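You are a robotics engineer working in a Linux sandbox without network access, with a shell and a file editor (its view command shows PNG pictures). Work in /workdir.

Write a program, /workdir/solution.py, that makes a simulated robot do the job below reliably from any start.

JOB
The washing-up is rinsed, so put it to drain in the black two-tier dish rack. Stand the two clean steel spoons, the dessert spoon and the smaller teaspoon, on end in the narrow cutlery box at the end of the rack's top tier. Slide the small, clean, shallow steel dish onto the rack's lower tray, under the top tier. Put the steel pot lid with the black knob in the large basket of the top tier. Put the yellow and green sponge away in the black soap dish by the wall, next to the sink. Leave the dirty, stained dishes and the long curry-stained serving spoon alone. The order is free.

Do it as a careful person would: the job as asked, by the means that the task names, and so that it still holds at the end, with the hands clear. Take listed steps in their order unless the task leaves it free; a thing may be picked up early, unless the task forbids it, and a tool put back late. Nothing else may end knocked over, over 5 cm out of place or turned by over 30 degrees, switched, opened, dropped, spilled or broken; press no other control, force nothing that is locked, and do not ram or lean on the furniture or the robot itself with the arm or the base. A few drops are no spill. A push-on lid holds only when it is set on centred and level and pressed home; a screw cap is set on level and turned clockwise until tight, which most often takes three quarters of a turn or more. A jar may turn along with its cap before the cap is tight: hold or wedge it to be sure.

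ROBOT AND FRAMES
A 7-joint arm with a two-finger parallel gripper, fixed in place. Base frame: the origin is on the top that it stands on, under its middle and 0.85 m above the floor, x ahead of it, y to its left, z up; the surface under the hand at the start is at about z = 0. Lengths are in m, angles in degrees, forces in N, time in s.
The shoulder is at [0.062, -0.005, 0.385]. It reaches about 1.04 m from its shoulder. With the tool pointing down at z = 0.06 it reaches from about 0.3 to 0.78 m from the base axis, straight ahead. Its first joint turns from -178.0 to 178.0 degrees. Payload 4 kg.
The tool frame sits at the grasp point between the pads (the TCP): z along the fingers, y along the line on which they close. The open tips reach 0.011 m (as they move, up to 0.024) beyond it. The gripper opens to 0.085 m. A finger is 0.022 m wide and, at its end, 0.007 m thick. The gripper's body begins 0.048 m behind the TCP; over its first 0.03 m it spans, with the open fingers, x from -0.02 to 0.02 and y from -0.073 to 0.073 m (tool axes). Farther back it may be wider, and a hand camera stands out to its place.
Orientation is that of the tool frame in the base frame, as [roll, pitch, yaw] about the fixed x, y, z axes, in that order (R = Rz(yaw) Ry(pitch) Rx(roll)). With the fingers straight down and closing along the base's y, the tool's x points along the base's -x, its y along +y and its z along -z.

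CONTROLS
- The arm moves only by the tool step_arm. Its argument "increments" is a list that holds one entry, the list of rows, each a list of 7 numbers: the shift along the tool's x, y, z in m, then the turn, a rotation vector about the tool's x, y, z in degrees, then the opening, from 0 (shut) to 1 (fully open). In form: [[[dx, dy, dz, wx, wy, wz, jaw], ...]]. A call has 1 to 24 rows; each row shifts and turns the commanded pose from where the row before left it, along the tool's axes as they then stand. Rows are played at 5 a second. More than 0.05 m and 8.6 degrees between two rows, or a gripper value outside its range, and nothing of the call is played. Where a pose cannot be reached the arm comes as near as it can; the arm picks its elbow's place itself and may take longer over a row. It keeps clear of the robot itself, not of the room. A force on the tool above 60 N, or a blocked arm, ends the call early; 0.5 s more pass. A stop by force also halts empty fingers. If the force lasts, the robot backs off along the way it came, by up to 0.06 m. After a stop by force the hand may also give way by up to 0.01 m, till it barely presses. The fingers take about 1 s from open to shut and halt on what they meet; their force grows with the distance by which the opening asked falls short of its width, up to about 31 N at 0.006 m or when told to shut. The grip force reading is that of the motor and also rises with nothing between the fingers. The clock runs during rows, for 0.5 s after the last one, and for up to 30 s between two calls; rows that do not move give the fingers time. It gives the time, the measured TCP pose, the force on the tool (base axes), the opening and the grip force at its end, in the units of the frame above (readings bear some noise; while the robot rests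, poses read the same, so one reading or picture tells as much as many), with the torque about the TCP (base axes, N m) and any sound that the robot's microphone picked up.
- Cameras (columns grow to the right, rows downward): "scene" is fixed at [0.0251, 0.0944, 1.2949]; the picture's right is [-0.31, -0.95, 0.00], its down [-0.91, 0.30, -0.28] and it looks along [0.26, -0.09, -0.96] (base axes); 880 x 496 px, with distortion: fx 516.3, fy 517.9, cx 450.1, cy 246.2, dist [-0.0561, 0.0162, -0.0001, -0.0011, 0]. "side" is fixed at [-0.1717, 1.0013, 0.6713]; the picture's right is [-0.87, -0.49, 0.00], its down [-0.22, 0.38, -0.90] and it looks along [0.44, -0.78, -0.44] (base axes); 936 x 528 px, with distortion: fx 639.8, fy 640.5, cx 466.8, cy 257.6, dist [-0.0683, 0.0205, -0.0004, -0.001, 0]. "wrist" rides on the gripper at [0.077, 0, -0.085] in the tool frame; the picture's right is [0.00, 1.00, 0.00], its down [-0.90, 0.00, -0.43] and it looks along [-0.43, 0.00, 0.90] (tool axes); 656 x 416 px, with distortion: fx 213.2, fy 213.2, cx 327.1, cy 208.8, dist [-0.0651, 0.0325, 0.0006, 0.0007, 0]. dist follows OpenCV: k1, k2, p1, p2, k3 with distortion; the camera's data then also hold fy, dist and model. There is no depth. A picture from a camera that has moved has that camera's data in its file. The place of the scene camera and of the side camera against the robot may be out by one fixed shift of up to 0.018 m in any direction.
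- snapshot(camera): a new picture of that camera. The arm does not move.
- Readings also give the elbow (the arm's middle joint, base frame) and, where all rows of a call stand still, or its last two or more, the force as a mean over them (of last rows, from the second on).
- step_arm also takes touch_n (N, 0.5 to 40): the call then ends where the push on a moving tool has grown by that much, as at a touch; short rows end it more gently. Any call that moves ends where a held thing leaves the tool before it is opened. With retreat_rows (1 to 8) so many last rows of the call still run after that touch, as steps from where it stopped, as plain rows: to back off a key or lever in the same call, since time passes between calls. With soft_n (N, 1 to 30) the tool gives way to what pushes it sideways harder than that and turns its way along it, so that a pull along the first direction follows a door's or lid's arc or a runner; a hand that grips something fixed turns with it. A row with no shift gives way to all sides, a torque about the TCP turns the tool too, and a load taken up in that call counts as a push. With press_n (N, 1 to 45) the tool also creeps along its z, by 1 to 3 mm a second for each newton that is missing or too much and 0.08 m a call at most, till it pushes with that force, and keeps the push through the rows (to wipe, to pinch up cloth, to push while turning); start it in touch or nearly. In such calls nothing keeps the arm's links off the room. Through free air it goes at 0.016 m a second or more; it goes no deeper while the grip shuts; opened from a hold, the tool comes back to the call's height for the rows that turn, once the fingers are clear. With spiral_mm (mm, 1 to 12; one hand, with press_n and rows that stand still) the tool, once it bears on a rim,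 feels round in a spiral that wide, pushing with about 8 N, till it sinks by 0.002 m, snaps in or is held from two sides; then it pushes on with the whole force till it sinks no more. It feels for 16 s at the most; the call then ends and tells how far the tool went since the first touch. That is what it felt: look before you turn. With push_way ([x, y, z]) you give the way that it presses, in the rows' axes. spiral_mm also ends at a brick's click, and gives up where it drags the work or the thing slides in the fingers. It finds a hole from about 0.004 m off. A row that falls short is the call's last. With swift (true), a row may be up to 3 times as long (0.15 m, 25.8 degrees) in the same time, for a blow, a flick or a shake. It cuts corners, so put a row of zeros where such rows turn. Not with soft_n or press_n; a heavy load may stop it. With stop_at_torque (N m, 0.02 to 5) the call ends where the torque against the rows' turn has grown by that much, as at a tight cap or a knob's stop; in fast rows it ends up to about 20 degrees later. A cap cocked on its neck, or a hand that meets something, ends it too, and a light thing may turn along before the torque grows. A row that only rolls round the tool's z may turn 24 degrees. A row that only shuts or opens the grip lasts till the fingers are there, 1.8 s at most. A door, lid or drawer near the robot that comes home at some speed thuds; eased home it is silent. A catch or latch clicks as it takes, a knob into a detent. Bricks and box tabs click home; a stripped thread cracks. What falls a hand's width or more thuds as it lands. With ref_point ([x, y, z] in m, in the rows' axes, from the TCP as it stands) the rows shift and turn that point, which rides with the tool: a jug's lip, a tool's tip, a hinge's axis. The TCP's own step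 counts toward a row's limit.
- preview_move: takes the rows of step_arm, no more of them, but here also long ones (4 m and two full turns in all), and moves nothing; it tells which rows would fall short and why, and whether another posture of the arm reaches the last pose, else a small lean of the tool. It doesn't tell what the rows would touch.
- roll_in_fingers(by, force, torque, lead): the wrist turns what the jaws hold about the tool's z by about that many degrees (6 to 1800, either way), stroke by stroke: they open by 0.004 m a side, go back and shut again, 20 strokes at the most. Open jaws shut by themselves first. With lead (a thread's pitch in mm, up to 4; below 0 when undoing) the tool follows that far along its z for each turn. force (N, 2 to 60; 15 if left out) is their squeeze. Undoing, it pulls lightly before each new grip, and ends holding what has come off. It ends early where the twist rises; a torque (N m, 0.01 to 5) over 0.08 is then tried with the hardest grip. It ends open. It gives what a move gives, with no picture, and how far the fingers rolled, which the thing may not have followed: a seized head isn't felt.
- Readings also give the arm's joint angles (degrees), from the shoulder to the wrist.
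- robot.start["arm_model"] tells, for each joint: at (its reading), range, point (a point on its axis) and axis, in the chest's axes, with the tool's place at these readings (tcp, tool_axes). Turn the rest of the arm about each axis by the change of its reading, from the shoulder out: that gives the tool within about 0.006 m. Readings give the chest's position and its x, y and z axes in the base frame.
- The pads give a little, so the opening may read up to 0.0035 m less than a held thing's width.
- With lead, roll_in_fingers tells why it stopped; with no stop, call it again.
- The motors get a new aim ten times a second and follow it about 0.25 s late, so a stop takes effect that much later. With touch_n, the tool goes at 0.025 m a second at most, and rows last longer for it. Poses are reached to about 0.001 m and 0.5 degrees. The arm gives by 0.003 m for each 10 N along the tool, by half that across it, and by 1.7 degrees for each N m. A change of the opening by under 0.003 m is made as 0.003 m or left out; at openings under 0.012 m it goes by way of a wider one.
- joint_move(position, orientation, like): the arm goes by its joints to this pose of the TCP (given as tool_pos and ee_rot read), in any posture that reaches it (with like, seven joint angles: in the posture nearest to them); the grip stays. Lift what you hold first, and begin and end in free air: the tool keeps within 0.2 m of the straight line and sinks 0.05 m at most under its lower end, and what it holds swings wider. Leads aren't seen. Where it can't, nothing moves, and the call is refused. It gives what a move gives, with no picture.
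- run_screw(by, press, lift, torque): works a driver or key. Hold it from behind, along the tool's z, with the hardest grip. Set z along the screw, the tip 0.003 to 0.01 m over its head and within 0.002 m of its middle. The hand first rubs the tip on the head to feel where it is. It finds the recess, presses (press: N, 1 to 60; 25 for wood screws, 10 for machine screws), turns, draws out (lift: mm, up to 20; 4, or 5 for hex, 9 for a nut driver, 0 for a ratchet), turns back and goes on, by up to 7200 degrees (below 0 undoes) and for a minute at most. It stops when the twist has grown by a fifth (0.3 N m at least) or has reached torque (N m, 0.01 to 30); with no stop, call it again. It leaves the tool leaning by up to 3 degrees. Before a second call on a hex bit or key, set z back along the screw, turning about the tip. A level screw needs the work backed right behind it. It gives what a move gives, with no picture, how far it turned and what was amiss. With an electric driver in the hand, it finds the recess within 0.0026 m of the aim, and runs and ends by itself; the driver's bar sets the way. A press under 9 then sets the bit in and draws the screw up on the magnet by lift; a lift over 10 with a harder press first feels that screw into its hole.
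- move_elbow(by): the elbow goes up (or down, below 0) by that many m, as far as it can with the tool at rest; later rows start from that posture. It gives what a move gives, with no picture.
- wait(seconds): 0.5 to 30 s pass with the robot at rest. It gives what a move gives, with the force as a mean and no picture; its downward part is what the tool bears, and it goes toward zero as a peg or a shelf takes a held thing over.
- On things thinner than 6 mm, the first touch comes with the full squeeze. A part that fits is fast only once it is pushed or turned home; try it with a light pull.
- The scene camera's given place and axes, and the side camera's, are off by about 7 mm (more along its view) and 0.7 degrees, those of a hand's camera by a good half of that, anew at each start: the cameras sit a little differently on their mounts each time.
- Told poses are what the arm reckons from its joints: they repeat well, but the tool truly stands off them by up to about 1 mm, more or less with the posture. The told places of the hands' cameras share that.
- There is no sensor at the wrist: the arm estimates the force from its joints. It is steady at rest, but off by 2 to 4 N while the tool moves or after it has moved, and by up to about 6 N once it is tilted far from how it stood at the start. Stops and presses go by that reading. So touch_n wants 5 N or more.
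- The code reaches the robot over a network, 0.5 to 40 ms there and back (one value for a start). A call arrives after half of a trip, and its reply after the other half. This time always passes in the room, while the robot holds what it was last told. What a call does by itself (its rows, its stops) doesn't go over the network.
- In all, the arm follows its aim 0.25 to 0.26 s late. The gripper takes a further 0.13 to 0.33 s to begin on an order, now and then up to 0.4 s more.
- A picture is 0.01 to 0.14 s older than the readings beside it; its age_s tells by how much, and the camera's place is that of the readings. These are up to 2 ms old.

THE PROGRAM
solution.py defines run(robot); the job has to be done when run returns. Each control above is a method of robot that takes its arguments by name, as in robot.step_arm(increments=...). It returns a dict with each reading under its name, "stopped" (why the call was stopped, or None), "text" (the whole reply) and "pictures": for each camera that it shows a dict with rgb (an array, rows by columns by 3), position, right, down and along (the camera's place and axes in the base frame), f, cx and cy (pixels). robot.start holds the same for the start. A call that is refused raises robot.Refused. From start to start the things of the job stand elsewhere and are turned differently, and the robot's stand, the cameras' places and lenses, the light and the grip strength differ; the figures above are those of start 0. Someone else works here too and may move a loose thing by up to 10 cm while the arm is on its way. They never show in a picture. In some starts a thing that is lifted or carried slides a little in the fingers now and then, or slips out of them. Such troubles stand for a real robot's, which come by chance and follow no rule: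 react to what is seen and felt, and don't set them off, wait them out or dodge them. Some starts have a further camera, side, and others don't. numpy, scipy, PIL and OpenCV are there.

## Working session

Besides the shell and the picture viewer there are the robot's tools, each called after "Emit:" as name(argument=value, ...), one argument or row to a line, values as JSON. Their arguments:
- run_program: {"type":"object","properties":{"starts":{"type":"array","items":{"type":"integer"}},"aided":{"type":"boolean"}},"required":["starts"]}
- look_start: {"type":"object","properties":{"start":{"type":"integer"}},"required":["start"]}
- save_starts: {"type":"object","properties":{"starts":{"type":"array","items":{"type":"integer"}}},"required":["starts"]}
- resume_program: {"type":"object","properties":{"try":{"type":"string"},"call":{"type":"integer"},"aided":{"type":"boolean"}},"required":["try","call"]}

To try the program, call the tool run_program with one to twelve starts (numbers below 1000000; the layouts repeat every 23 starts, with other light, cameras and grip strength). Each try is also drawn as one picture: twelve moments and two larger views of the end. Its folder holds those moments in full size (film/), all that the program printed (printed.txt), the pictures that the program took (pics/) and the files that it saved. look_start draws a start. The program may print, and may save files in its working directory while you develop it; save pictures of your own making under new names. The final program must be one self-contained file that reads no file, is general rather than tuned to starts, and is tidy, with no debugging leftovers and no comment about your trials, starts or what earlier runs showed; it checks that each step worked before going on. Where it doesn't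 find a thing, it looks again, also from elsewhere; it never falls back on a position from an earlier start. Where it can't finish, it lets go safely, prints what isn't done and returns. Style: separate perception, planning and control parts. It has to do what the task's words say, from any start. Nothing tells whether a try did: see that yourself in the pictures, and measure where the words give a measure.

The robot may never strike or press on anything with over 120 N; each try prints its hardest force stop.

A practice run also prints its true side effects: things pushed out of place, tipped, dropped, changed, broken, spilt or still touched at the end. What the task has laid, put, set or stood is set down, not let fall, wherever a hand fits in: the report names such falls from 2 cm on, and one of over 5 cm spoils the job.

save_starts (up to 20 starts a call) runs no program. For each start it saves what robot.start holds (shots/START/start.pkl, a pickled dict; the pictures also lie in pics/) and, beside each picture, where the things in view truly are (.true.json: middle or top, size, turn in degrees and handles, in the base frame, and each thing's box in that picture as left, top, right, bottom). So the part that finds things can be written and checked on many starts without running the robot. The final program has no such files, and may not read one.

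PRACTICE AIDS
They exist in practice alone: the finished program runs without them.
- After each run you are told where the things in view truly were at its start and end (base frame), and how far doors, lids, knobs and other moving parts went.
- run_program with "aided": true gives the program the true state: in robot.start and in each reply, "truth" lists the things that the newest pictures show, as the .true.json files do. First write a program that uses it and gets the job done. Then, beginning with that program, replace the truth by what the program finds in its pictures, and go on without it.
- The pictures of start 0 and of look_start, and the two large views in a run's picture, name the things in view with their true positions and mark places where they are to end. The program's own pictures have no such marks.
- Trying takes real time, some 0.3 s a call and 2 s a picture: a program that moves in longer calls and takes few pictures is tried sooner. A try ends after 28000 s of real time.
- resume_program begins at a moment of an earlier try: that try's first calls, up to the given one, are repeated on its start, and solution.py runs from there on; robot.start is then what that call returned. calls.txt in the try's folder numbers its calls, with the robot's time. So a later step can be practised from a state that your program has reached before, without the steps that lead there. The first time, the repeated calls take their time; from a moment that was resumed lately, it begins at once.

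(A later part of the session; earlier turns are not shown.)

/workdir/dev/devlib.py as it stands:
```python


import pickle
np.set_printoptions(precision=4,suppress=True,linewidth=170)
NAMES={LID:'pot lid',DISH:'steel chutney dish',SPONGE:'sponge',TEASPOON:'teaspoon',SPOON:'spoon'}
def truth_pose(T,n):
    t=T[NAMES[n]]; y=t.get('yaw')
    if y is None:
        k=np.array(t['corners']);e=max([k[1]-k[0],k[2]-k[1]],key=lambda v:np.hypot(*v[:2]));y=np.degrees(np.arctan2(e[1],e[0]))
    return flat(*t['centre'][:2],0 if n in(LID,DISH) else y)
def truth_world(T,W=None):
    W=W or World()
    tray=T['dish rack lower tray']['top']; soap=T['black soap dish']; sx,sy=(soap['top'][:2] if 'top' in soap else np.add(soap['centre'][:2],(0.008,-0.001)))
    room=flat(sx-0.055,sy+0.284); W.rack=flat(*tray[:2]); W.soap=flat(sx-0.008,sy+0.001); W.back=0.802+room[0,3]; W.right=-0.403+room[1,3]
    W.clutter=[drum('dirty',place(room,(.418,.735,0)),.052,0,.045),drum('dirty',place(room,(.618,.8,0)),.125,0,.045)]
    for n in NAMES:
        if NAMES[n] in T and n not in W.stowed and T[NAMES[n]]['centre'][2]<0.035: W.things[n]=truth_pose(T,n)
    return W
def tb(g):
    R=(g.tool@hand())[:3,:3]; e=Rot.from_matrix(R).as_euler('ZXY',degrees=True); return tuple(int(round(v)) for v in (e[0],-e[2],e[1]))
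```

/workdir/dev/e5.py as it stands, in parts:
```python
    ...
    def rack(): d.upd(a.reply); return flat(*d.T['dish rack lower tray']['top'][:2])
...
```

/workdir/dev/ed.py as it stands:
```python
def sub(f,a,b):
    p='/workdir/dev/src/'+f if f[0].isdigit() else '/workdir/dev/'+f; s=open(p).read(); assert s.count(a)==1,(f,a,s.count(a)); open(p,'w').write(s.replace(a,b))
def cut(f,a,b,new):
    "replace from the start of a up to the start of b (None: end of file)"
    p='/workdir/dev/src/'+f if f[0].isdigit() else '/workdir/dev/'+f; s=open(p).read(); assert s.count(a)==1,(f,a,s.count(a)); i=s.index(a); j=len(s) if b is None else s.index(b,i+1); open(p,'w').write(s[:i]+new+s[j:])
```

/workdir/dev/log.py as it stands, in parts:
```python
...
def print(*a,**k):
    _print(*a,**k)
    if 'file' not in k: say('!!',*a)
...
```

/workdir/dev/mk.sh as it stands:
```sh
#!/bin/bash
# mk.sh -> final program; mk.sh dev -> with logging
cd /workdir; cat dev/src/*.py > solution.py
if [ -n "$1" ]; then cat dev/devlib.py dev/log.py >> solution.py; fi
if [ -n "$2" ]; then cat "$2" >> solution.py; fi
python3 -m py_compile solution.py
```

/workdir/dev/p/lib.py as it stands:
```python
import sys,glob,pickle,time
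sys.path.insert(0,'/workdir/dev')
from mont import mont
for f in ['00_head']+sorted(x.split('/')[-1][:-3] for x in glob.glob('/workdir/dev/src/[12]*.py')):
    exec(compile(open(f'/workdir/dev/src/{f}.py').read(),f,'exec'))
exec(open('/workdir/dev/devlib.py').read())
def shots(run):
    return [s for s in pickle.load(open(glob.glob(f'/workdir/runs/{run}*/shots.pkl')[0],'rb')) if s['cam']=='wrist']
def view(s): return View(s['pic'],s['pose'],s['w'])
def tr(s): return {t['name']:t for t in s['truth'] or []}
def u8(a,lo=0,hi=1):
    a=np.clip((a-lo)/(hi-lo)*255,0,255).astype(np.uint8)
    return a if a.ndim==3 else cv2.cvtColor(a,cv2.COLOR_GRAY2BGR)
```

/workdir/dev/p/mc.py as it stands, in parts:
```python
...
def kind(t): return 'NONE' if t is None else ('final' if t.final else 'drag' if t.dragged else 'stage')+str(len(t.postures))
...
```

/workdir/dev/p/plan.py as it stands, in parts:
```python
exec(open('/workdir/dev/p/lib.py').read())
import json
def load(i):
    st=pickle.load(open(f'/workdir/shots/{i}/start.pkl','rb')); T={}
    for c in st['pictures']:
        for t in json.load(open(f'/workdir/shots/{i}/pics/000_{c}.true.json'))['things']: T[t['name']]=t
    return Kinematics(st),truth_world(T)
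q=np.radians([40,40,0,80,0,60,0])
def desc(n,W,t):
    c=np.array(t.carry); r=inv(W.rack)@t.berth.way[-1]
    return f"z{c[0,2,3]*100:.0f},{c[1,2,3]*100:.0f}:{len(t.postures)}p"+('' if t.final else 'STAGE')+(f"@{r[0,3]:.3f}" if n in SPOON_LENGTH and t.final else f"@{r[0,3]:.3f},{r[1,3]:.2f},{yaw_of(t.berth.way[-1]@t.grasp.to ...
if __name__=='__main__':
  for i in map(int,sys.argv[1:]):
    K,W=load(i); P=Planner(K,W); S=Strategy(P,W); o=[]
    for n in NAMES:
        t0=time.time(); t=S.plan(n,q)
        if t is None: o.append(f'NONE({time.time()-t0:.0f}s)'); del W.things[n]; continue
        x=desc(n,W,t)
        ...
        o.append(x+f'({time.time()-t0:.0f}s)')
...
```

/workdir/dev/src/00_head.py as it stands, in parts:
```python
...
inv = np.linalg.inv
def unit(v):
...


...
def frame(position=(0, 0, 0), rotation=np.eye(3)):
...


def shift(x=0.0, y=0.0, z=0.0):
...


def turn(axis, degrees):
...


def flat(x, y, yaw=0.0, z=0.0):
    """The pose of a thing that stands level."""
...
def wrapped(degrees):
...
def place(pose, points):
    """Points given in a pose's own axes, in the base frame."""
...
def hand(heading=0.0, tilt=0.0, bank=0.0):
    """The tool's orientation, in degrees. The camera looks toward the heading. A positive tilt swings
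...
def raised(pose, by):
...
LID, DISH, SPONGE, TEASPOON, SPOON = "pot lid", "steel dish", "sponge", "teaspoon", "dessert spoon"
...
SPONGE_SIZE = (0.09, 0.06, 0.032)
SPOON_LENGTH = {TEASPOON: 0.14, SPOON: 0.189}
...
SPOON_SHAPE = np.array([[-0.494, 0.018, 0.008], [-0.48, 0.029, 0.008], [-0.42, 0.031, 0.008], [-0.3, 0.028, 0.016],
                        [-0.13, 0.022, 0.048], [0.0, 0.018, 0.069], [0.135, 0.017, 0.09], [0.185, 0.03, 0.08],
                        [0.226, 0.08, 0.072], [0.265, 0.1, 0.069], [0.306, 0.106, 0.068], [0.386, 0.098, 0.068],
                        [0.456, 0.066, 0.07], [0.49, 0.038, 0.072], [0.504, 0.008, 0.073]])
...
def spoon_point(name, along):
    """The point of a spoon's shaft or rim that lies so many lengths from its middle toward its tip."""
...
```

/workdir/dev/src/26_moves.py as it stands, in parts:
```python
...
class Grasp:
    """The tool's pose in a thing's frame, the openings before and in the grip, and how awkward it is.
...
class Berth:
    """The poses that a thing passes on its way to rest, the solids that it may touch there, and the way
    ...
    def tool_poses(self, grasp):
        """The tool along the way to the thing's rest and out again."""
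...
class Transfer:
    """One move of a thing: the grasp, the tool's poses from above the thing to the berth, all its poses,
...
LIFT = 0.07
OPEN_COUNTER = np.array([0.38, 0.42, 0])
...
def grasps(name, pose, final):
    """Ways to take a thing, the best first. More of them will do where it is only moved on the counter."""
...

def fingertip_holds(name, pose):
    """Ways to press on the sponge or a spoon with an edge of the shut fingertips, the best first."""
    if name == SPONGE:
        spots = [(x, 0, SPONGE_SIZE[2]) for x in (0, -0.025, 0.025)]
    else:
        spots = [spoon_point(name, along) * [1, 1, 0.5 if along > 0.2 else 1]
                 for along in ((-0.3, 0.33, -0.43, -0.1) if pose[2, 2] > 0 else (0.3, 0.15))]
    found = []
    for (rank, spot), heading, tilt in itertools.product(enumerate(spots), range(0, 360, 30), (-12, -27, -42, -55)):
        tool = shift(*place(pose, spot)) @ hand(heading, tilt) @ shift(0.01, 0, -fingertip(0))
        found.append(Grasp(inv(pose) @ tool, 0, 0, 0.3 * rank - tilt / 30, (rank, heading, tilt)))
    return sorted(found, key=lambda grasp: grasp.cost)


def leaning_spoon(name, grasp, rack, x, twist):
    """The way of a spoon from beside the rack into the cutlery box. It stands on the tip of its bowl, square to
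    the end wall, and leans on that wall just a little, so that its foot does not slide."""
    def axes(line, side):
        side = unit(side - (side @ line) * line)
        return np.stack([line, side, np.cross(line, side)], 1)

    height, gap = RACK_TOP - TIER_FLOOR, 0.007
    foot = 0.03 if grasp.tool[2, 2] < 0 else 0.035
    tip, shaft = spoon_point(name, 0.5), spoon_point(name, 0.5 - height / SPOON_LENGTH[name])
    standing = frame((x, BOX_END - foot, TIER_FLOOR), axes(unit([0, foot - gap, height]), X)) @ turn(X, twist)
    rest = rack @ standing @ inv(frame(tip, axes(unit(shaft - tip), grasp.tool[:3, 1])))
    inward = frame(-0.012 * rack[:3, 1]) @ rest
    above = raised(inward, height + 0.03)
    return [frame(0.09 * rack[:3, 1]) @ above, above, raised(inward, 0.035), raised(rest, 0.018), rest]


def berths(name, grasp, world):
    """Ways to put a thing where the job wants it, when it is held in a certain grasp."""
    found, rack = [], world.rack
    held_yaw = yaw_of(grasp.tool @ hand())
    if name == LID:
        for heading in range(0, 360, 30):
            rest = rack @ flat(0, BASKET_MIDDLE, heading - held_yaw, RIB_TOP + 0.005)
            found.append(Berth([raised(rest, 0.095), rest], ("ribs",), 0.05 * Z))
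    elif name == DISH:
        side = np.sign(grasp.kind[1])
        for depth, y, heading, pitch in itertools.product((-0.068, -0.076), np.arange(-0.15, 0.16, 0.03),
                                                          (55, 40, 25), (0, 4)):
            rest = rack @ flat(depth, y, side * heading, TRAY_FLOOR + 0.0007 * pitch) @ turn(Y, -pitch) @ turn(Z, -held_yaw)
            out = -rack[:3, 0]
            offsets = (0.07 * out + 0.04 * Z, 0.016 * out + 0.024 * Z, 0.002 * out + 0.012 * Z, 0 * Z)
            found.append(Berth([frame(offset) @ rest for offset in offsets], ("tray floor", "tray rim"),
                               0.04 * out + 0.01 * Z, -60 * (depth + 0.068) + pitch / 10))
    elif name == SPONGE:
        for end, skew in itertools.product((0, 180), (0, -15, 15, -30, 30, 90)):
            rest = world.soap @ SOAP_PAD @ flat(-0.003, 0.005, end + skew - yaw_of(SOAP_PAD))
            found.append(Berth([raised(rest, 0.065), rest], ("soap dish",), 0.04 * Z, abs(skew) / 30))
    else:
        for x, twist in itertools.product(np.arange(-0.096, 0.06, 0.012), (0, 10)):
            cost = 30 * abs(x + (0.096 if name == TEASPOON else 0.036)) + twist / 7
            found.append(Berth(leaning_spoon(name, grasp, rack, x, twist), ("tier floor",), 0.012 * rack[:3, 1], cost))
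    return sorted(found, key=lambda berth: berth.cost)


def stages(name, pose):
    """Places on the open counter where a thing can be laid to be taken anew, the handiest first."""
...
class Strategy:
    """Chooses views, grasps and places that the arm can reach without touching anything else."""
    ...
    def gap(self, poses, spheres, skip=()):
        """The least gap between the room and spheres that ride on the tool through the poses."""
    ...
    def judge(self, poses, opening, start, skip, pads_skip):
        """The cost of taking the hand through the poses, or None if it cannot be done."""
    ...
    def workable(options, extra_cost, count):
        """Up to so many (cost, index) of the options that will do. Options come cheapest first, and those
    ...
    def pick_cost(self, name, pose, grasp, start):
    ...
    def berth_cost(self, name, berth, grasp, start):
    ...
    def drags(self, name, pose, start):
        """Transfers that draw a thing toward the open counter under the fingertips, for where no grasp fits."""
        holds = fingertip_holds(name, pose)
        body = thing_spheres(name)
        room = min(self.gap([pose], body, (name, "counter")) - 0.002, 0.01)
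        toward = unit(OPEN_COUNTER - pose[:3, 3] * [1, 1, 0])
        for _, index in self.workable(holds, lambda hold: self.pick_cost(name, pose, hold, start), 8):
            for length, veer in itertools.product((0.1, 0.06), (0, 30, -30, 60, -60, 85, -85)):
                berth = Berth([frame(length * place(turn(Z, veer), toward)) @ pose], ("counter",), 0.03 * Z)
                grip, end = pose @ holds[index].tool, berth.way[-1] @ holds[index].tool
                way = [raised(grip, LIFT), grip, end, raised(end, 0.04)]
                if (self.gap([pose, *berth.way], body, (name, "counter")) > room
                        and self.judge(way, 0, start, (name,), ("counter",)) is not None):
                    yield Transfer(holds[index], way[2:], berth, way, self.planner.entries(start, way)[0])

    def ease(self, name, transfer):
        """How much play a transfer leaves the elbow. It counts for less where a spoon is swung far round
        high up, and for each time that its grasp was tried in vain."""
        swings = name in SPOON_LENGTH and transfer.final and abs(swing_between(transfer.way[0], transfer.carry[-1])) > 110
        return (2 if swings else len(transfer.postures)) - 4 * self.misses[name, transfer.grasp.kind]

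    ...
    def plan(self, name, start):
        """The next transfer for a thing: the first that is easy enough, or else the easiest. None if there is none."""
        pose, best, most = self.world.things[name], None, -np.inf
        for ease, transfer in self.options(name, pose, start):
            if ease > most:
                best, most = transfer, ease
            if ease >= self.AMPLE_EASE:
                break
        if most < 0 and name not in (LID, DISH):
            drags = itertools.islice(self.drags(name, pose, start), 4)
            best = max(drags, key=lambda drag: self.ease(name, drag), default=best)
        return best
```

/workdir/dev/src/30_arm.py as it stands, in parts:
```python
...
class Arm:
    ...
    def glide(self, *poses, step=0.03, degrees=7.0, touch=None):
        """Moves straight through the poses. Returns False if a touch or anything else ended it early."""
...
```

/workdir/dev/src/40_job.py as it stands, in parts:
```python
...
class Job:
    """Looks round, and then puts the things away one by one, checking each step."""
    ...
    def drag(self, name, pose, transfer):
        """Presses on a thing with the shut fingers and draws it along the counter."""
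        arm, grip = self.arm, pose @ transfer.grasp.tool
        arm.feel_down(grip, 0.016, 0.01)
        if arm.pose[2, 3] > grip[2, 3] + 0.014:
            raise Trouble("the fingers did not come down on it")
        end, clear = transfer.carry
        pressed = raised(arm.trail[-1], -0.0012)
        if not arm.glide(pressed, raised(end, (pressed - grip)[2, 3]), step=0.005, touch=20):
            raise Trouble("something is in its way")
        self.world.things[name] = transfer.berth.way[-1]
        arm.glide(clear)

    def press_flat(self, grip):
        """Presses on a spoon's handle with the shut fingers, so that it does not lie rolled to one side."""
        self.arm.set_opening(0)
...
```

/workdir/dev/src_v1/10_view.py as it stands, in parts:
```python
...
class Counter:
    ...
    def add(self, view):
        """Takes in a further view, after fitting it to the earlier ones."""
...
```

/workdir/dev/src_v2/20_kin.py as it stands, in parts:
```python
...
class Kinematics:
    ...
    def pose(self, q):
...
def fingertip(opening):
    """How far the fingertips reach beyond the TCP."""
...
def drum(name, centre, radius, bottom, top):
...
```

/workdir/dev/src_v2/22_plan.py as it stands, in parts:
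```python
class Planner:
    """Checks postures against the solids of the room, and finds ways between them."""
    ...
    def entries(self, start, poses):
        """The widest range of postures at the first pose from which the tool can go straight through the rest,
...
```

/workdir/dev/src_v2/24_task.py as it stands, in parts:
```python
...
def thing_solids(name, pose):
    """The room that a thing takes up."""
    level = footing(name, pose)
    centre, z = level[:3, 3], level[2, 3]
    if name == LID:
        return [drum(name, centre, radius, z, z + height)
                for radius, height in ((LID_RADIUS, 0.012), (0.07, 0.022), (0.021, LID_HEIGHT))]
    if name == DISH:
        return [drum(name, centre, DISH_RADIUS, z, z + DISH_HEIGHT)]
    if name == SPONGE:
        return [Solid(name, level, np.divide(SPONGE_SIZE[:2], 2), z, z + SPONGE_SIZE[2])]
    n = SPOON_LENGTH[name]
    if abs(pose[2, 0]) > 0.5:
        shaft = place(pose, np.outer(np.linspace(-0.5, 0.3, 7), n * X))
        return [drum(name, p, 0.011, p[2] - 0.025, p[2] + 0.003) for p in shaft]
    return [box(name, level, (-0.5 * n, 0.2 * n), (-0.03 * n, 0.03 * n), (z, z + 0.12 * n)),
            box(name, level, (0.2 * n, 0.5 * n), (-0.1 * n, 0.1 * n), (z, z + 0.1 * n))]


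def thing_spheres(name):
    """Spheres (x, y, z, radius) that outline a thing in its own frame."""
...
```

```bash
cd /workdir; export OMP_NUM_THREADS=1 OPENBLAS_NUM_THREADS=1; grep -n "^\[7[1-5]\|^\[10[4-9]\|^\[11[0-3]" runs/034_start65/log.txt | cut -c1-200; cat > dev/p/gate.py <<'E'
exec(open('/workdir/dev/p/plan.py').read().split("if __name__")[0])
seen=set()
for i in range(23):
    K,W=load(i); P=Planner(K,W); S=Strategy(P,W); W.things={}
    key=(round(W.rack[0,3],2),round(W.rack[1,3],2),round(W.back,2))
    if key in seen: continue
    seen.add(key); n=SPOON; o=[]
    for g in grasps(n,flat(.4,.4,90),True)[:2]:
      for x in (-.036,0):
        w=leaning_spoon(n,g,W.rack,x,0)[1:]; r=[]
        for off in [(0,0,0),(0,.05,0),(0,.09,0),(-.05,.08,0),(.05,.08,0),(0,.09,-.03)]:
            b=Berth([shift(*off)@w[0]]+w,("tier floor",),0.012*Y); r.append('%2d'%len(P.entries(q,b.tool_poses(g))[0]))
        o.append(' '.join(r))
    print('%2d'%i,key,' | '.join(o))
E
python3 dev/p/gate.py
```

```text
15:[108]   above pot lid w 0.0379 true [0.583, -0.186, 0.339] yaw 0.0 tilt 0 inhand [-1  0 34]
121:[710]   backed out [0.4801 0.2062 0.3281] true [0.45, 0.13, 0.008] yaw 170.0 tilt 176
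122:[710] !! Trouble with the teaspoon: it is not in the hand.
123:[724]   find teaspoon 3 #79 [0.449 0.131] 170 up -0.0,-1.0 lik [1.06] err [-0.8  1.1] 0.1 tilt 176
124:[736]   find teaspoon 3 #82 [0.45 0.13] 171 up -0.0,-1.0 lik [1.0] err [-0.4  0. ] 1.1 tilt 176
125:[736] PLAN teaspoon DRAG (0, 90, -27) head 90 -> 90 berth [0.478 0.226] 12 p [  39.   48.    0.  107.   29.   46. -153.] cpu 126
126:[744]   lies_at teaspoon #82 True 0.55 true [0.45, 0.13, 0.008] yaw 170.0 tilt 176
127:[749]    stop: stopped in row 10: the force on the tool changed by as much as was ask  [0.4089, 0.1394, 0.0388] [-1.5, 2.7, -0.5] w 0.0
128:[755]   dragged teaspoon want [0.478  0.2259] true [0.45, 0.13, 0.008] yaw 170.0 tilt 176
160:[1043]   find teaspoon 3 #130 [0.45 0.13] 171 up -0.0,-1.0 lik [0.97, 0.77] err [-0.2  0.6] 1.0 tilt 176
161:[1043] PLAN teaspoon DRAG (0, 90, -27) head 90 -> 90 berth [0.478 0.226] 12 p [  38.   48.    0.  107.   29.   46. -153.] cpu 161
162:[1051]   lies_at teaspoon #130 True 0.53 true [0.45, 0.129, 0.008] yaw 170.0 tilt 176
163:[1057]    stop: stopped in row 10: the force on the tool changed by as much as was ask  [0.409, 0.1385, 0.0391] [-2.4, 2.7, -2.5] w 0.0
164:[1062]   dragged teaspoon want [0.4782 0.2255] true [0.453, 0.141, 0.008] yaw 169.0 tilt 176
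165:[1081]   find teaspoon 3 #135 [0.452 0.143] 168 up -0.0,-1.0 lik [1.08, 1.08] err [-1.2  2.1] -0.6 tilt 176
166:[1103]   find teaspoon 3 #138 [0.453 0.142] 169 up -0.0,-1.0 lik [1.07, 1.05] err [-0.2  0.7] -0.4 tilt 176
167:[1103] PLAN teaspoon STAGE (0.05, 180, 30) head -11 -> -90 berth [0.4  0.44] 10 p [ 17.  50. -28. 136. 120.  49.  15.] cpu 174
168:[1121]   lies_at teaspoon #138 True 0.57 true [0.453, 0.141, 0.008] yaw 169.0 tilt 176
169:[1126]    stop: stopped in row 6: the force on the tool changed by as much as was aske  [0.4367, 0.145, 0.0263] [-3.0, 0.4, -0.8] w 0.0216
170:[1126]   lies_at teaspoon #139 True 0.48 true [0.453, 0.141, 0.008] yaw 169.0 tilt 176
171:[1130]   lifted teaspoon w 0.0053 true [0.453, 0.142, 0.078] yaw 170.0 tilt 176 inhand [-5  1 25] nominal [-8  0 18]
172:[1135]   above teaspoon w 0.0048 true [0.4, 0.437, 0.067] yaw 90.0 tilt 175 inhand [-7  0 26]
 0 (np.float64(0.58), np.float64(-0.14), np.float64(0.8))  8  6  0  5  0  2 |  7  4  0  4  0  0 |  6  5  0  4  0  1 |  4  3  0  3  0  0
 1 (np.float64(0.54), np.float64(-0.19), np.float64(0.75)) 10  9  7  8  7  8 | 10  9  7  8  6  8 |  9  8  6  7  6  7 |  9  8  6  7  5  6
 3 (np.float64(0.6), np.float64(-0.14), np.float64(0.8))  8  5  0  5  0  0 |  6  2  0  2  0  0 |  5  5  0  4  0  0 |  1  1  0  1  0  0
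 4 (np.float64(0.59), np.float64(-0.14), np.float64(0.8))  8  6  0  5  0  1 |  7  4  0  3  0  0 |  6  5  0  4  0  0 |  3  3  0  2  0  0
 6 (np.float64(0.58), np.float64(-0.19), np.float64(0.8)) 10  9  7  8  6  8 | 10  8  5  7  0  6 |  9  8  6  7  5  6 |  8  7  4  6  0  5
 8 (np.float64(0.6), np.float64(-0.19), np.float64(0.8)) 10  8  6  8  4  7 |  9  8  4  7  0  5 |  8  7  5  7  3  6 |  8  7  3  6  0  4
11 (np.float64(0.53), np.float64(-0.19), np.float64(0.75)) 10  9  7  8  7  8 | 10  9  7  8  6  8 |  9  8  6  7  6  7 |  9  8  6  7  5  7
15 (np.float64(0.55), np.float64(-0.19), np.float64(0.75)) 10  9  7  8  7  8 | 10  9  7  8  5  7 |  9  8  6  7  6  7 |  9  8  6  7  5  6
16 (np.float64(0.59), np.float64(-0.19), np.float64(0.75)) 10  8  6  8  5  7 | 10  8  4  7  0  6 |  8  7  5  7  4  6 |  8  7  4  6  0  5
17 (np.float64(0.65), np.float64(-0.14), np.float64(0.8))  3  0  0  0  0  0 |  0  0  0  0  0  0 |  0  0  0  0  0  0 |  0  0  0  0  0  0
18 (np.float64(0.55), np.float64(-0.14), np.float64(0.75))  9  7  3  6  0  5 |  8  6  0  5  0  2 |  7  6  2  5  0  3 |  6  5  0  4  0  0
21 (np.float64(0.61), np.float64(-0.14), np.float64(0.8))  7  5  0  4  0  0 |  4  0  0  0  0  0 |  5  4  0  3  0  0 |  0  0  0  0  0  0
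```

```bash
cd /workdir; export OMP_NUM_THREADS=1 OPENBLAS_NUM_THREADS=1; cat > dev/p/gate.py <<'E'
exec(open('/workdir/dev/p/plan.py').read().split("if __name__")[0])
for i in (0,1,3,8,18,21,17):
  K,W=load(i); P=Planner(K,W); S=Strategy(P,W); W.things={}
  for n,xs in ((SPOON,(-.06,-.048,-.036)),(TEASPOON,(-.096,))):
    for g in grasps(n,flat(.4,.4,90),True):
      o=[]
      for x in xs:
        w=leaning_spoon(n,g,W.rack,x,0)[1:]; r=[]
        for off,a in [((0,0,0),0),((0,.09,0),0),((0,.09,0),15),((0,.09,0),25),((-.03,.09,0),25)]:
            c=shift(*w[0][:3,3]); b=Berth([shift(*off)@c@turn(Z,a)@inv(c)@w[0]]+w,("tier floor",),0.012*Y); r.append('%2d'%len(P.entries(q,b.tool_poses(g))[0]))
        o.append(' '.join(r)+(' ok' if S.berth_cost(n,b,g,q) is not None else ' --'))
      print('%2d'%i,W.rack[:2,3],n[:4],g.kind[2],' | '.join(o), S.pick_cost(n,flat(.4,.4,90),g,q) is not None)
E
python3 dev/p/gate.py
```

```text
 0 [ 0.581 -0.138] dess -30  9  3  9  9  9 ok |  9  1  9  9  9 ok |  8  0  9  9  9 ok True
 0 [ 0.581 -0.138] dess -20  7  2  7  8  7 ok |  7  1  7  7  7 ok |  6  0  6  7  7 ok True
 0 [ 0.581 -0.138] dess -40 10  4 10 11  9 ok | 10  3 10 11 11 ok | 10  1 10 10 10 ok False
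 0 [ 0.581 -0.138] teas -30  9  4  9  8  6 ok True
 0 [ 0.581 -0.138] teas -20  7  3  7  7  5 ok True
 0 [ 0.581 -0.138] teas -40 10  6 11  9  7 ok False
 1 [ 0.543 -0.188] dess -30 10  8 11  8  7 ok | 10  7 11  9  7 ok | 10  7 11 11  8 ok True
 1 [ 0.543 -0.188] dess -20  9  7 10  8  6 ok |  9  6 10  9  7 ok |  9  6 10 10  7 ok True
 1 [ 0.543 -0.188] dess -40  7  6  7  4  4 ok |  6  6  6  5  3 ok |  6  6  6  7  4 ok True
 1 [ 0.543 -0.188] teas -30 10  8 11  7  6 ok True
 1 [ 0.543 -0.188] teas -20  9  7 10  6  5 ok True
 1 [ 0.543 -0.188] teas -40 12  9 11  8  6 ok True
 3 [ 0.596 -0.138] dess -30  8  1  9  9  9 ok |  8  0  9  9  9 ok |  8  0  8  9  9 ok True
 3 [ 0.596 -0.138] dess -20  6  1  7  7  7 ok |  6  0  6  7  7 ok |  5  0  6  6  6 ok True
 3 [ 0.596 -0.138] dess -40 10  3 10 10 11 ok | 10  0 10 10 10 ok | 10  0 10 10 10 ok True
 3 [ 0.596 -0.138] teas -30  9  4  9  9  7 ok True
 3 [ 0.596 -0.138] teas -20  7  2  7  7  6 ok True
 3 [ 0.596 -0.138] teas -40 10  5 11 11  8 ok False
 8 [ 0.599 -0.188] dess -30 10  7 11 11 11 ok | 10  7 11 11 11 ok | 10  6 10 11 11 ok True
 8 [ 0.599 -0.188] dess -20  9  6  9  9 10 ok |  9  6  9  9  9 ok |  8  5  9  9  9 ok True
 8 [ 0.599 -0.188] dess -40 10  8 10 11 11 ok |  9  8  9 10 10 ok |  8  7  9  9  9 ok True
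 8 [ 0.599 -0.188] teas -30 10  7 11 10  8 ok True
 8 [ 0.599 -0.188] teas -20  9  6  9 10  8 ok True
 8 [ 0.599 -0.188] teas -40 11  9 12 11  9 ok True
18 [ 0.546 -0.138] dess -30  9  4  9  8  6 ok |  9  4  9 10  7 ok |  9  3  9 10  8 ok True
18 [ 0.546 -0.138] dess -20  8  3  8  7  5 ok |  7  3  8  8  5 ok |  7  2  7  8  6 ok True
18 [ 0.546 -0.138] dess -40  8  6  8  6  5 ok |  8  6  8  8  5 ok |  7  5  7  8  5 ok False
18 [ 0.546 -0.138] teas -30  9  5 10  6  5 ok True
18 [ 0.546 -0.138] teas -20  8  4  8  5  4 ok True
18 [ 0.546 -0.138] teas -40 10  7 11  7  6 ok False
21 [ 0.61  -0.138] dess -30  8  0  8  9  9 ok |  8  0  8  8  9 ok |  7  0  8  8  8 ok True
21 [ 0.61  -0.138] dess -20  6  0  6  7  7 ok |  5  0  6  6  6 ok |  5  0  5  5  5 ok True
21 [ 0.61  -0.138] dess -40 10  0 10 10 10 ok | 10  0 10 10 10 ok |  9  0 10 10 10 ok True
21 [ 0.61  -0.138] teas -30  8  3  9  9  7 ok True
21 [ 0.61  -0.138] teas -20  6  2  7  7  6 ok True
21 [ 0.61  -0.138] teas -40 10  5 10 11  9 ok True
17 [ 0.648 -0.138] dess -30  6  0  7  7  7 ok |  5  0  6  6  6 ok |  3  0  3  4  4 ok True
17 [ 0.648 -0.138] dess -20  3  0  3  4  4 ok |  0  0  0  0  0 -- |  0  0  0  0  0 -- True
17 [ 0.648 -0.138] dess -40  9  0  9 10 10 ok |  0  0  0  0  0 -- |  0  0  0  0  0 -- True
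17 [ 0.648 -0.138] teas -30  7  0  8  8  8 ok True
17 [ 0.648 -0.138] teas -20  5  0  5  6  6 ok True
17 [ 0.648 -0.138] teas -40 10  0 10 10 10 ok True
```

```bash
cd /workdir/dev; export OMP_NUM_THREADS=1 OPENBLAS_NUM_THREADS=1; python3 - <<'E'
from ed import *
f='26_moves.py'
sub(f,'def leaning_spoon(name, grasp, rack, x, twist):','def leaning_spoon(name, grasp, rack, x):')
sub(f,'axes(unit([0, foot - gap, height]), X)) @ turn(X, twist)','axes(unit([0, foot - gap, height]), X))')
sub(f,'''    return [frame(0.09 * rack[:3, 1]) @ above, above, raised(inward, 0.035), raised(rest, 0.018), rest]''',
'''    beside = frame(above[:3, 3] + 0.09 * rack[:3, 1], (turn(Z, 17) @ above)[:3, :3])
    return [beside, above, raised(inward, 0.035), raised(rest, 0.018), rest]''')
cut(f,"        for x, twist in itertools.product(np.arange(-0.096","    return sorted(found, key=lambda berth: berth.cost)\n\n\ndef stages",'''        for x in np.arange(-0.096, 0.06, 0.012):
            cost = 30 * abs(x + (0.096 if name == TEASPOON else 0.036))
            found.append(Berth(leaning_spoon(name, grasp, rack, x), ("tier floor",), 0.012 * rack[:3, 1], cost))
''')
cut(f,'def fingertip_holds','def leaning_spoon','''def fingertip_holds(name, pose, toward):
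    """Ways to draw the sponge or a spoon toward some heading with an edge of the shut fingertips.
    The edge presses on a spot, or hooks in some way beyond the smooth back of a spoon's bowl."""
    if name == SPONGE:
        spots = [((x, 0, SPONGE_SIZE[2]), 0) for x in (0, -0.025, 0.025)]
    elif pose[2, 2] > 0:
        spots = [(spoon_point(name, along) * [1, 1, 0.5 if along > 0.2 else 1], 0) for along in (-0.3, 0.33, -0.43, -0.1)]
    else:
        spots = [(SPOON_LENGTH[name] * np.array([0.33, 0, 0.03]), beyond * SPOON_LENGTH[name]) for beyond in (0.08, 0.04)]
        spots.append((spoon_point(name, -0.2), 0))
    found = []
    for (rank, (spot, beyond)), heading, tilt in itertools.product(enumerate(spots), range(0, 360, 30), (-12, -27, -42, -55)):
        tool = flat(*place(pose, spot)[:2], heading) @ shift(-beyond, 0, place(pose, spot)[2]) @ hand(0, tilt)
        cost = 0.3 * rank - tilt / 30 + abs(wrapped(heading - toward)) / 90
        found.append(Grasp(inv(pose) @ tool @ shift(0.01, 0, -fingertip(0)), 0, 0, cost, ("fingertips", rank)))
    return found


''')
cut(f,'        holds = fingertip_holds(name, pose)','    def ease(','''        toward = np.degrees(np.arctan2(*(OPEN_COUNTER - pose[:3, 3])[1::-1]))
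        holds = sorted((replace(hold, cost=hold.cost + self.misses[name, hold.kind])
                        for hold in fingertip_holds(name, pose, toward)), key=lambda hold: hold.cost)
        body = thing_spheres(name)
        room = min(self.gap([pose], body, (name, "counter")) - 0.002, 0.01)
        for _, index in self.workable(holds, lambda hold: self.pick_cost(name, pose, hold, start), 8):
            for length, veer in itertools.product((0.1, 0.06), (0, 30, -30, 60, -60, 85, -85)):
                berth = Berth([frame(place(turn(Z, toward + veer), length * X)) @ pose], ("counter",), 0.03 * Z)
                grip, end = pose @ holds[index].tool, berth.way[-1] @ holds[index].tool
                way = [raised(grip, LIFT), grip, end, raised(end, 0.04)]
                if (self.gap([pose, *berth.way], body, (name, "counter")) > room
                        and self.judge(way, 0, start, (name,), ("counter",)) is not None):
                    yield Transfer(holds[index], way[2:], berth, way, self.planner.entries(start, way)[0])
                    break

''')
sub(f,'''            drags = itertools.islice(self.drags(name, pose, start), 4)
            best = max(drags, key=lambda drag: self.ease(name, drag), default=best)
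''','''            drags = itertools.islice(self.drags(name, pose, start), 4)
            best = max(drags, key=lambda drag: min(len(drag.postures), self.AMPLE_EASE), default=best)
''')
sub('40_job.py','''        self.world.things[name] = transfer.berth.way[-1]
        arm.glide(clear)
''','''        self.world.things[name] = transfer.berth.way[-1]
        # If the thing has to be drawn once more, another hold is tried.
        self.strategy.misses[name, transfer.grasp.kind] += 1
        arm.glide(clear)
''')
sub('p/plan.py','for n in NAMES:','for n in (LID,DISH,SPONGE,SPOON,TEASPOON):')
E
cd ..
(timeout 560 python3 dev/p/plan.py 0 1 2 3 4 5 6 7 8 9 10 > /tmp/s1.txt &  timeout 560 python3 dev/p/plan.py 11 12 13 14 15 16 17 18 19 20 21 22 > /tmp/s2.txt; wait); cat /tmp/s1.txt /tmp/s2.txt | awk '{print $1,$5,$6}'; cat dev/t_drag.py
```

```text
0 z14,31:7p@-0.036(2s) z7,7:15pSTAGE>z14,23:10p@-0.096(6s)
1 z7,7:7pSTAGE>z17,28:6p@-0.048(27s) z7,7:19pSTAGE>z14,26:6p@-0.084(25s)
2 z12,22:8p@-0.036(2s) z7,7:18pSTAGE>z13,22:8p@-0.096(5s)
3 z8,8:19pSTAGE>z15,22:9p@-0.036(5s) z7,7:19pSTAGE>z12,25:9p@-0.096(5s)
4 z7,7:17pSTAGE>z17,27:9p@-0.036(5s) z19,29:15p@-0.096(2s)
5 z7,8:19pSTAGE>z19,27:9p@-0.036(5s) z14,19:8p@-0.096(6s)
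6 z7,7:18pSTAGE>z15,27:9p@-0.036(5s) z13,27:17p@-0.096(2s)
7 z7,7:17pSTAGE>z14,30:8p@-0.036(5s) z7,7:19pSTAGE>z13,22:10p@-0.096(6s)
8 z12,20:13p@-0.036(2s) z17,28:15p@-0.096(2s)
9 z14,31:10p@-0.036(2s) z15,23:12p@-0.096(2s)
10 z7,7:15pSTAGE>z15,22:9p@-0.036(23s) z7,7:16pSTAGE>z11,24:10p@-0.096(5s)
11 z7,7:9pSTAGE>z13,24:7p@-0.036(22s) z7,7:19pSTAGE>z14,26:6p@-0.072(41s)
12 z7,7:6pSTAGE>z14,28:9p@-0.036(19s) z7,7:17pSTAGE>z15,25:10p@-0.096(5s)
13 z14,23:13p@-0.036(2s) z7,7:19pSTAGE>z13,24:9p@-0.096(5s)
14 z7,7:15pSTAGE>z13,24:9p@-0.036(23s) z7,7:19pSTAGE>z13,24:10p@-0.096(5s)
15 z7,7:14pSTAGE>z12,24:9p@-0.036(5s) z7,7:15pSTAGE>z15,26:6p@-0.084(20s)
16 z7,7:16pSTAGE>z14,28:6p@-0.036(22s) z7,7:19pSTAGE>z13,25:10p@-0.096(19s)
17 z11,20:6p@-0.060(3s) z7,7:19pSTAGE>z13,22:10p@-0.096(5s)
18 z7,8:15pSTAGE>z14,25:7p@-0.036(5s) z7,7:15pSTAGE>z16,24:6p@-0.084(14s)
19 z11,23:9p@-0.036(2s) z7,7:19pSTAGE>z11,25:10p@-0.096(18s)
20 z13,23:8p@-0.036(2s) z7,7:13pSTAGE>z11,22:10p@-0.096(5s)
21 z14,24:9p@-0.036(2s) z7,7:19pSTAGE>z12,22:9p@-0.096(18s)
22 z7,7:17pSTAGE>z15,28:8p@-0.036(19s) z7,7:19pSTAGE>z11,24:10p@-0.096(5s)

ORDER0=ORDER
_op=Strategy.options; _N=[0]
def _options(s,n,p,q):
    _N[0]+=1
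    return iter(()) if _N[0]==1 else _op(s,n,p,q)
Strategy.options=_options
_pa=Job.put_away
Job.put_away=lambda s,n: _pa(s,n) if n==SPONGE else None
```

```bash
cd /workdir/dev; export OMP_NUM_THREADS=1 OPENBLAS_NUM_THREADS=1; grep -n "twist" src/26_moves.py; python3 - <<'E'
from ed import *
f='26_moves.py'
sub('24_task.py','''        shaft = place(pose, np.outer(np.linspace(-0.5, 0.3, 7), n * X))
        return [drum(name, p, 0.011, p[2] - 0.025, p[2] + 0.003) for p in shaft]''','''        stations = np.linspace(-0.5, 0.3, 7)
        radii = 0.006 + n * np.interp(stations, SPOON_SHAPE[:, 0], SPOON_SHAPE[:, 1])
        return [drum(name, p, radius, p[2] - 0.025, p[2] + 0.003)
                for p, radius in zip(place(pose, np.outer(stations, n * X)), radii)]''')
sub(f,'def leaning_spoon(name, grasp, rack, x):','def leaning_spoon(name, grasp, rack, x, veer):')
sub(f,'(turn(Z, 17) @ above)','(turn(Z, veer) @ above)')
sub(f,'''        for x in np.arange(-0.096, 0.06, 0.012):
            cost = 30 * abs(x + (0.096 if name == TEASPOON else 0.036))
            found.append(Berth(leaning_spoon(name, grasp, rack, x), ("tier floor",), 0.012 * rack[:3, 1], cost))''',
'''        for x, veer in itertools.product(np.arange(-0.096, 0.06, 0.012), (17, 8)):
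            cost = 30 * abs(x + (0.096 if name == TEASPOON else 0.036))
            found.append(Berth(leaning_spoon(name, grasp, rack, x, veer), ("tier floor",), 0.012 * rack[:3, 1], cost))''')
E
cd ..; (timeout 560 python3 dev/p/plan.py 0 1 2 3 4 5 6 7 8 9 10 > /tmp/s1.txt &  timeout 560 python3 dev/p/plan.py 11 12 13 14 15 16 17 18 19 20 21 22 > /tmp/s2.txt; wait); cat /tmp/s1.txt /tmp/s2.txt | awk '{print $1,$5,$6}'
```

```text
0 z14,31:7p@-0.036(2s) z7,7:15pSTAGE>z14,23:10p@-0.096(5s)
1 z7,7:7pSTAGE>z17,28:6p@-0.048(28s) z7,7:19pSTAGE>z14,23:9p@-0.096(13s)
2 z12,22:8p@-0.036(2s) z7,7:18pSTAGE>z13,22:8p@-0.096(5s)
3 z8,8:19pSTAGE>z15,22:9p@-0.036(4s) z7,7:19pSTAGE>z12,25:9p@-0.096(5s)
4 z7,7:17pSTAGE>z17,27:9p@-0.036(5s) z19,29:15p@-0.096(2s)
5 z7,8:19pSTAGE>z19,27:9p@-0.036(5s) z14,21:7p@-0.096(4s)
6 z7,7:18pSTAGE>z15,27:9p@-0.036(5s) z13,27:17p@-0.096(2s)
7 z7,7:17pSTAGE>z14,30:8p@-0.036(4s) z7,7:19pSTAGE>z13,22:10p@-0.096(5s)
8 z12,20:13p@-0.036(1s) z17,28:15p@-0.096(2s)
9 z14,31:10p@-0.036(2s) z15,23:12p@-0.096(2s)
10 z7,7:15pSTAGE>z15,22:9p@-0.036(19s) z7,7:16pSTAGE>z11,24:10p@-0.096(5s)
11 z7,7:9pSTAGE>z13,24:7p@-0.036(18s) z7,7:19pSTAGE>z14,24:9p@-0.096(19s)
12 z7,7:6pSTAGE>z14,28:9p@-0.036(19s) z7,7:17pSTAGE>z15,25:10p@-0.096(5s)
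13 z14,23:13p@-0.036(1s) z7,7:19pSTAGE>z13,24:9p@-0.096(5s)
14 z7,7:15pSTAGE>z13,24:9p@-0.036(20s) z7,7:19pSTAGE>z13,24:10p@-0.096(5s)
15 z7,7:14pSTAGE>z18,31:7p@-0.036(5s) z7,7:15pSTAGE>z13,22:10p@-0.096(11s)
16 z7,7:16pSTAGE>z14,28:6p@-0.036(20s) z7,7:19pSTAGE>z13,25:10p@-0.096(21s)
17 z11,20:6p@-0.060(4s) z3,7:19pSTAGE>z3,7:18pSTAGE(13s)
18 z7,8:15pSTAGE>z14,25:7p@-0.036(5s) z7,7:15pSTAGE>z12,23:9p@-0.096(12s)
19 z11,23:9p@-0.036(2s) z7,7:19pSTAGE>z11,25:10p@-0.096(22s)
20 z13,23:8p@-0.036(2s) z7,7:13pSTAGE>z11,22:10p@-0.096(5s)
21 z15,26:9p@-0.036(2s) z7,7:19pSTAGE>z12,22:9p@-0.096(23s)
22 z7,7:17pSTAGE>z15,28:8p@-0.036(21s) z7,7:19pSTAGE>z11,24:10p@-0.096(5s)
```

```bash
cd /workdir/dev; export OMP_NUM_THREADS=1 OPENBLAS_NUM_THREADS=1; python3 - <<'E'
from ed import *
f='26_moves.py'
sub(f,'''        for x, veer in itertools.product(np.arange(-0.096, 0.06, 0.012), (17, 8)):
''','''        # The dessert spoon leaves the front of the box to the teaspoon.
        front = (-0.103, -0.096, -0.084, -0.072) if name == TEASPOON else ()
        for x, veer in itertools.product((*front, *np.arange(-0.06, 0.06, 0.012)), (17, 8)):
''')
E
cd ..; (timeout 560 python3 dev/p/plan.py 17 1 0 21 > /tmp/s1.txt &  timeout 560 python3 dev/p/plan.py 11 15 18 > /tmp/s2.txt; wait); cat /tmp/s1.txt /tmp/s2.txt | awk '{print $1,$5,$6}'; cat dev/p/mc.py
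```

```text
17 z11,20:6p@-0.060(3s) z7,7:19pSTAGE>z14,24:9p@-0.103(5s)
1 z7,7:7pSTAGE>z17,28:6p@-0.048(32s) z7,7:19pSTAGE>z14,23:9p@-0.096(22s)
0 z14,31:7p@-0.036(2s) z7,7:15pSTAGE>z14,23:10p@-0.096(6s)
21 z15,26:9p@-0.036(2s) z7,7:19pSTAGE>z12,22:9p@-0.096(25s)
11 z7,7:9pSTAGE>z13,24:7p@-0.036(20s) z7,7:19pSTAGE>z14,24:9p@-0.096(22s)
15 z7,7:14pSTAGE>z18,31:7p@-0.036(5s) z7,7:15pSTAGE>z13,22:10p@-0.096(12s)
18 z7,8:15pSTAGE>z14,25:7p@-0.036(5s) z7,7:15pSTAGE>z12,23:9p@-0.096(12s)
exec(open('/workdir/dev/p/plan.py').read().split("if __name__")[0])
# mc.py mode seed count
mode=sys.argv[1]; rng=np.random.default_rng(int(sys.argv[2]))
def kind(t): return 'NONE' if t is None else ('final' if t.final else 'drag' if t.dragged else 'stage')+str(len(t.postures))
for it in range(int(sys.argv[3])):
    i=int(rng.integers(23)); K,W=load(i); P=Planner(K,W); S=Strategy(P,W)
    order=[LID,DISH,SPONGE,SPOON,TEASPOON]
    n=[SPOON,TEASPOON][rng.integers(2)] if mode in 'se' else order[int(mode)]
    for m in order[:order.index(n)]:
        del W.things[m]
        if m==SPOON: g=grasps(m,flat(.4,.44,90),True)[0]; W.stowed[m]=leaning_spoon(m,g,W.rack,-.036,0)[-1]
    p0=W.things.pop(n)
    while True:
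        if mode=='s': pose=flat(rng.uniform(.15,W.back),rng.uniform(W.rack[1,3]+.25,.68),rng.uniform(0,360))
        elif mode=='e': pose=flat(rng.uniform(.35,W.back),W.rack[1,3]+rng.uniform(.255,.36),rng.uniform(0,360))
        else: a=rng.uniform(0,7); r=rng.uniform(.05,.1); pose=shift(r*np.cos(a),r*np.sin(a))@p0@turn(Z,rng.uniform(-25,25))
        if mode in 'se' and rng.random()<.3: pose=pose@SPOON_FLIP[n]
        sp=thing_spheres(n)
        if P.hand_gap([pose],sp,('counter',))[0]>(0.002 if mode in 'se' else .01) and pose[0,3]>.12+W.back-.802: break
    W.things[n]=pose; o=[]; t0=time.time()
    for k in range(4):
        t=S.plan(n,q); o.append(kind(t))
        if t is None or not t.dragged: break
        W.things[n]=t.berth.way[-1]
    print(i,n[:4],pose[:2,3].round(3),round(yaw_of(pose)),'flip' if pose[2,2]<0 else '',*o,f'{time.time()-t0:.0f}s',flush=True)
```

```bash
cd /workdir; awk '$0 ~ /71[0-9]\.|70[6-9]\./' runs/034_start65/calls.txt | head -8 | cut -c1-150; python3 - <<'E'
import pickle
st=pickle.load(open('/workdir/shots/19/start.pkl','rb'))
import json
m={'arm_model':json.loads(json.dumps(st['arm_model'],default=lambda a:a.tolist())),'chest position':list(st['chest position'])}
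open('/workdir/dev/t_res.py','w').write(f'''
_K=Kinematics
Kinematics=lambda start:_K(start if 'arm_model' in start else {m!r})
_pa=Job.put_away
def _only(s,n):
    if n==TEASPOON:
        s.world.stowed[SPOON]=leaning_spoon(SPOON,grasps(SPOON,flat(.4,.4,90),True)[0],s.world.rack,-.04,0)[-1]; s.world.things.pop(SPOON,None)
        _pa(s,n)
Job.put_away=_only
''')
E
dev/mk.sh dev dev/t_res.py
```

```text
284 708.2 s step_arm
285 709.7 s step_arm
286 713.1 s joint_move
287 716.0 s joint_move
288 717.6 s step_arm
289 717.6 s snapshot
```

Emit:
resume_program(
  try="034_start65",
  call=288,
  aided=true,
)

```text
start 65: the program ran to its end; ended at 1008 s after 137 calls; force stops 0; side effects: teaspoon was dropped, not set down; picture: runs/035_start65/film.png
truly, at the start (base frame, m): spoon middle [0.365, 0.319, 0.009], turned -168.0 degrees; dish rack cutlery box top [0.584, 0.039, 0.179], turned 180.0 degrees; teaspoon middle [0.415, 0.418, 0.007], turned -6.0 degrees; steel chutney dish middle [0.177, 0.363, 0.015], turned 139.0 degrees; dish rack lower tray top [0.584, -0.138, 0.033], turned 180.0 degrees; pot lid middle [0.66, 0.371, 0.028], turned -4.0 degrees; dish rack top basket top [0.584, -0.186, 0.179], turned 180.0 degrees; sponge middle [0.551, 0.556, 0.016]; black soap dish top [0.055, -0.284, 0.004], turned 180.0 degrees; dish rack middle [0.584, -0.138, 0.138], turned 180.0 degrees
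truly, at the end (base frame, m): spoon middle [0.543, 0.085, 0.271], turned -83.0 degrees; dish rack cutlery box top [0.584, 0.038, 0.179], turned 180.0 degrees; teaspoon middle [0.45, 0.13, 0.008], turned 170.0 degrees; steel chutney dish middle [0.517, -0.139, 0.048], turned -79.0 degrees; dish rack lower tray top [0.584, -0.138, 0.033], turned 180.0 degrees; pot lid middle [0.583, -0.185, 0.25], turned 0.0 degrees; dish rack top basket top [0.584, -0.186, 0.179], turned 180.0 degrees; sponge middle [0.08, -0.282, 0.032]; black soap dish top [0.055, -0.284, 0.004], turned 180.0 degrees
truly, parts that move: sink wall socket switch turns from -7 (shut) to 7 (open) degrees: -7 at the start, -7 to -7 on the way, -7 at the end; left tap handle turns from 0 (shut) to 90 (open) degrees: 0 at the start, 0 to 0 on the way, 0 at the end
Not done: the pot lid, because it was not got to.
Not done: the steel dish, because it was not got to.
Not done: the sponge, because it was not got to.
Not done: the dessert spoon, because it was not got to.
Not done: the teaspoon, because it was not found.
```

```bash
cd /workdir; cut -c1-220 runs/035_start65/log.txt; cat dev/p/show.py
```

```text
[740]    posture off [-11.   0. -11.  -0.   0.   0.  -0.] [-46.   0.  -1. 123. -18.  62.  92.]
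[772] furniture 0.802 -0.403 (array([ 0.584, -0.138]), -0.0) (array([ 0.045, -0.284]), 0.3) {'soap dish': [0.71], 'dish rack': [1.36]} [-0.0051 -0.002   0.0023 -0.0129  0.0016 -0.0001]
[772]   find pot lid 12 #12 NOT FOUND lik [] true [0.583, -0.185, 0.25] yaw 0.0 tilt 0
[772]   find steel dish 12 #12 NOT FOUND lik [] true [0.517, -0.139, 0.048] yaw -79.0 tilt 0
[772]   find sponge 12 #12 NOT FOUND lik [] true [0.08, -0.282, 0.032] yaw None tilt None
[772]   find dessert spoon 12 #12 NOT FOUND lik [] true [0.543, 0.085, 0.271] yaw -83.0 tilt 108
[772]   find teaspoon 12 #12 NOT FOUND lik [] true [0.45, 0.13, 0.008] yaw 170.0 tilt 176
[772] clutter [(0.42, 0.73, 0.05), (0.61, 0.72, 0.05), (0.59, 0.72, 0.05), (0.64, 0.72, 0.05), (0.66, 0.72, 0.04), (0.69, 0.72, 0.03), (0.56, 0.74, 0.03), (0.38, 0.75, 0.03)]
[834]   find teaspoon 12 #24 NOT FOUND lik [] true [0.45, 0.13, 0.008] yaw 170.0 tilt 176
[889]   find teaspoon 12 #36 NOT FOUND lik [] true [0.45, 0.13, 0.008] yaw 170.0 tilt 176
[939]   find teaspoon 12 #48 NOT FOUND lik [] true [0.45, 0.13, 0.008] yaw 170.0 tilt 176
[996]   find teaspoon 12 #60 NOT FOUND lik [] true [0.45, 0.13, 0.008] yaw 170.0 tilt 176
[1008] !! Not done: the pot lid, because it was not got to.
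[1008] !! Not done: the steel dish, because it was not got to.
[1008] !! Not done: the sponge, because it was not got to.
[1008] !! Not done: the dessert spoon, because it was not got to.
[1008] !! Not done: the teaspoon, because it was not found.
[1008] end cpu 34 pics 60
exec(open('/workdir/dev/p/lib.py').read())
# show.py cols scale run:idx ...
ims=[];lab=[];C={}
for a in sys.argv[3:]:
    r,i=a.split(':'); C.setdefault(r,None)
    if C[r] is None: C[r]=shots(r)
    for k in i.split(','):
        s=C[r][int(k)]; ims.append((255*(s['pic']['rgb'][...,::-1]/255.)**0.75).astype(np.uint8)); lab.append(f"{r[4:]} #{k} {s['tag']}")
mont(ims,'/workdir/dev/m1.png',int(sys.argv[1]),float(sys.argv[2]),lab)
```

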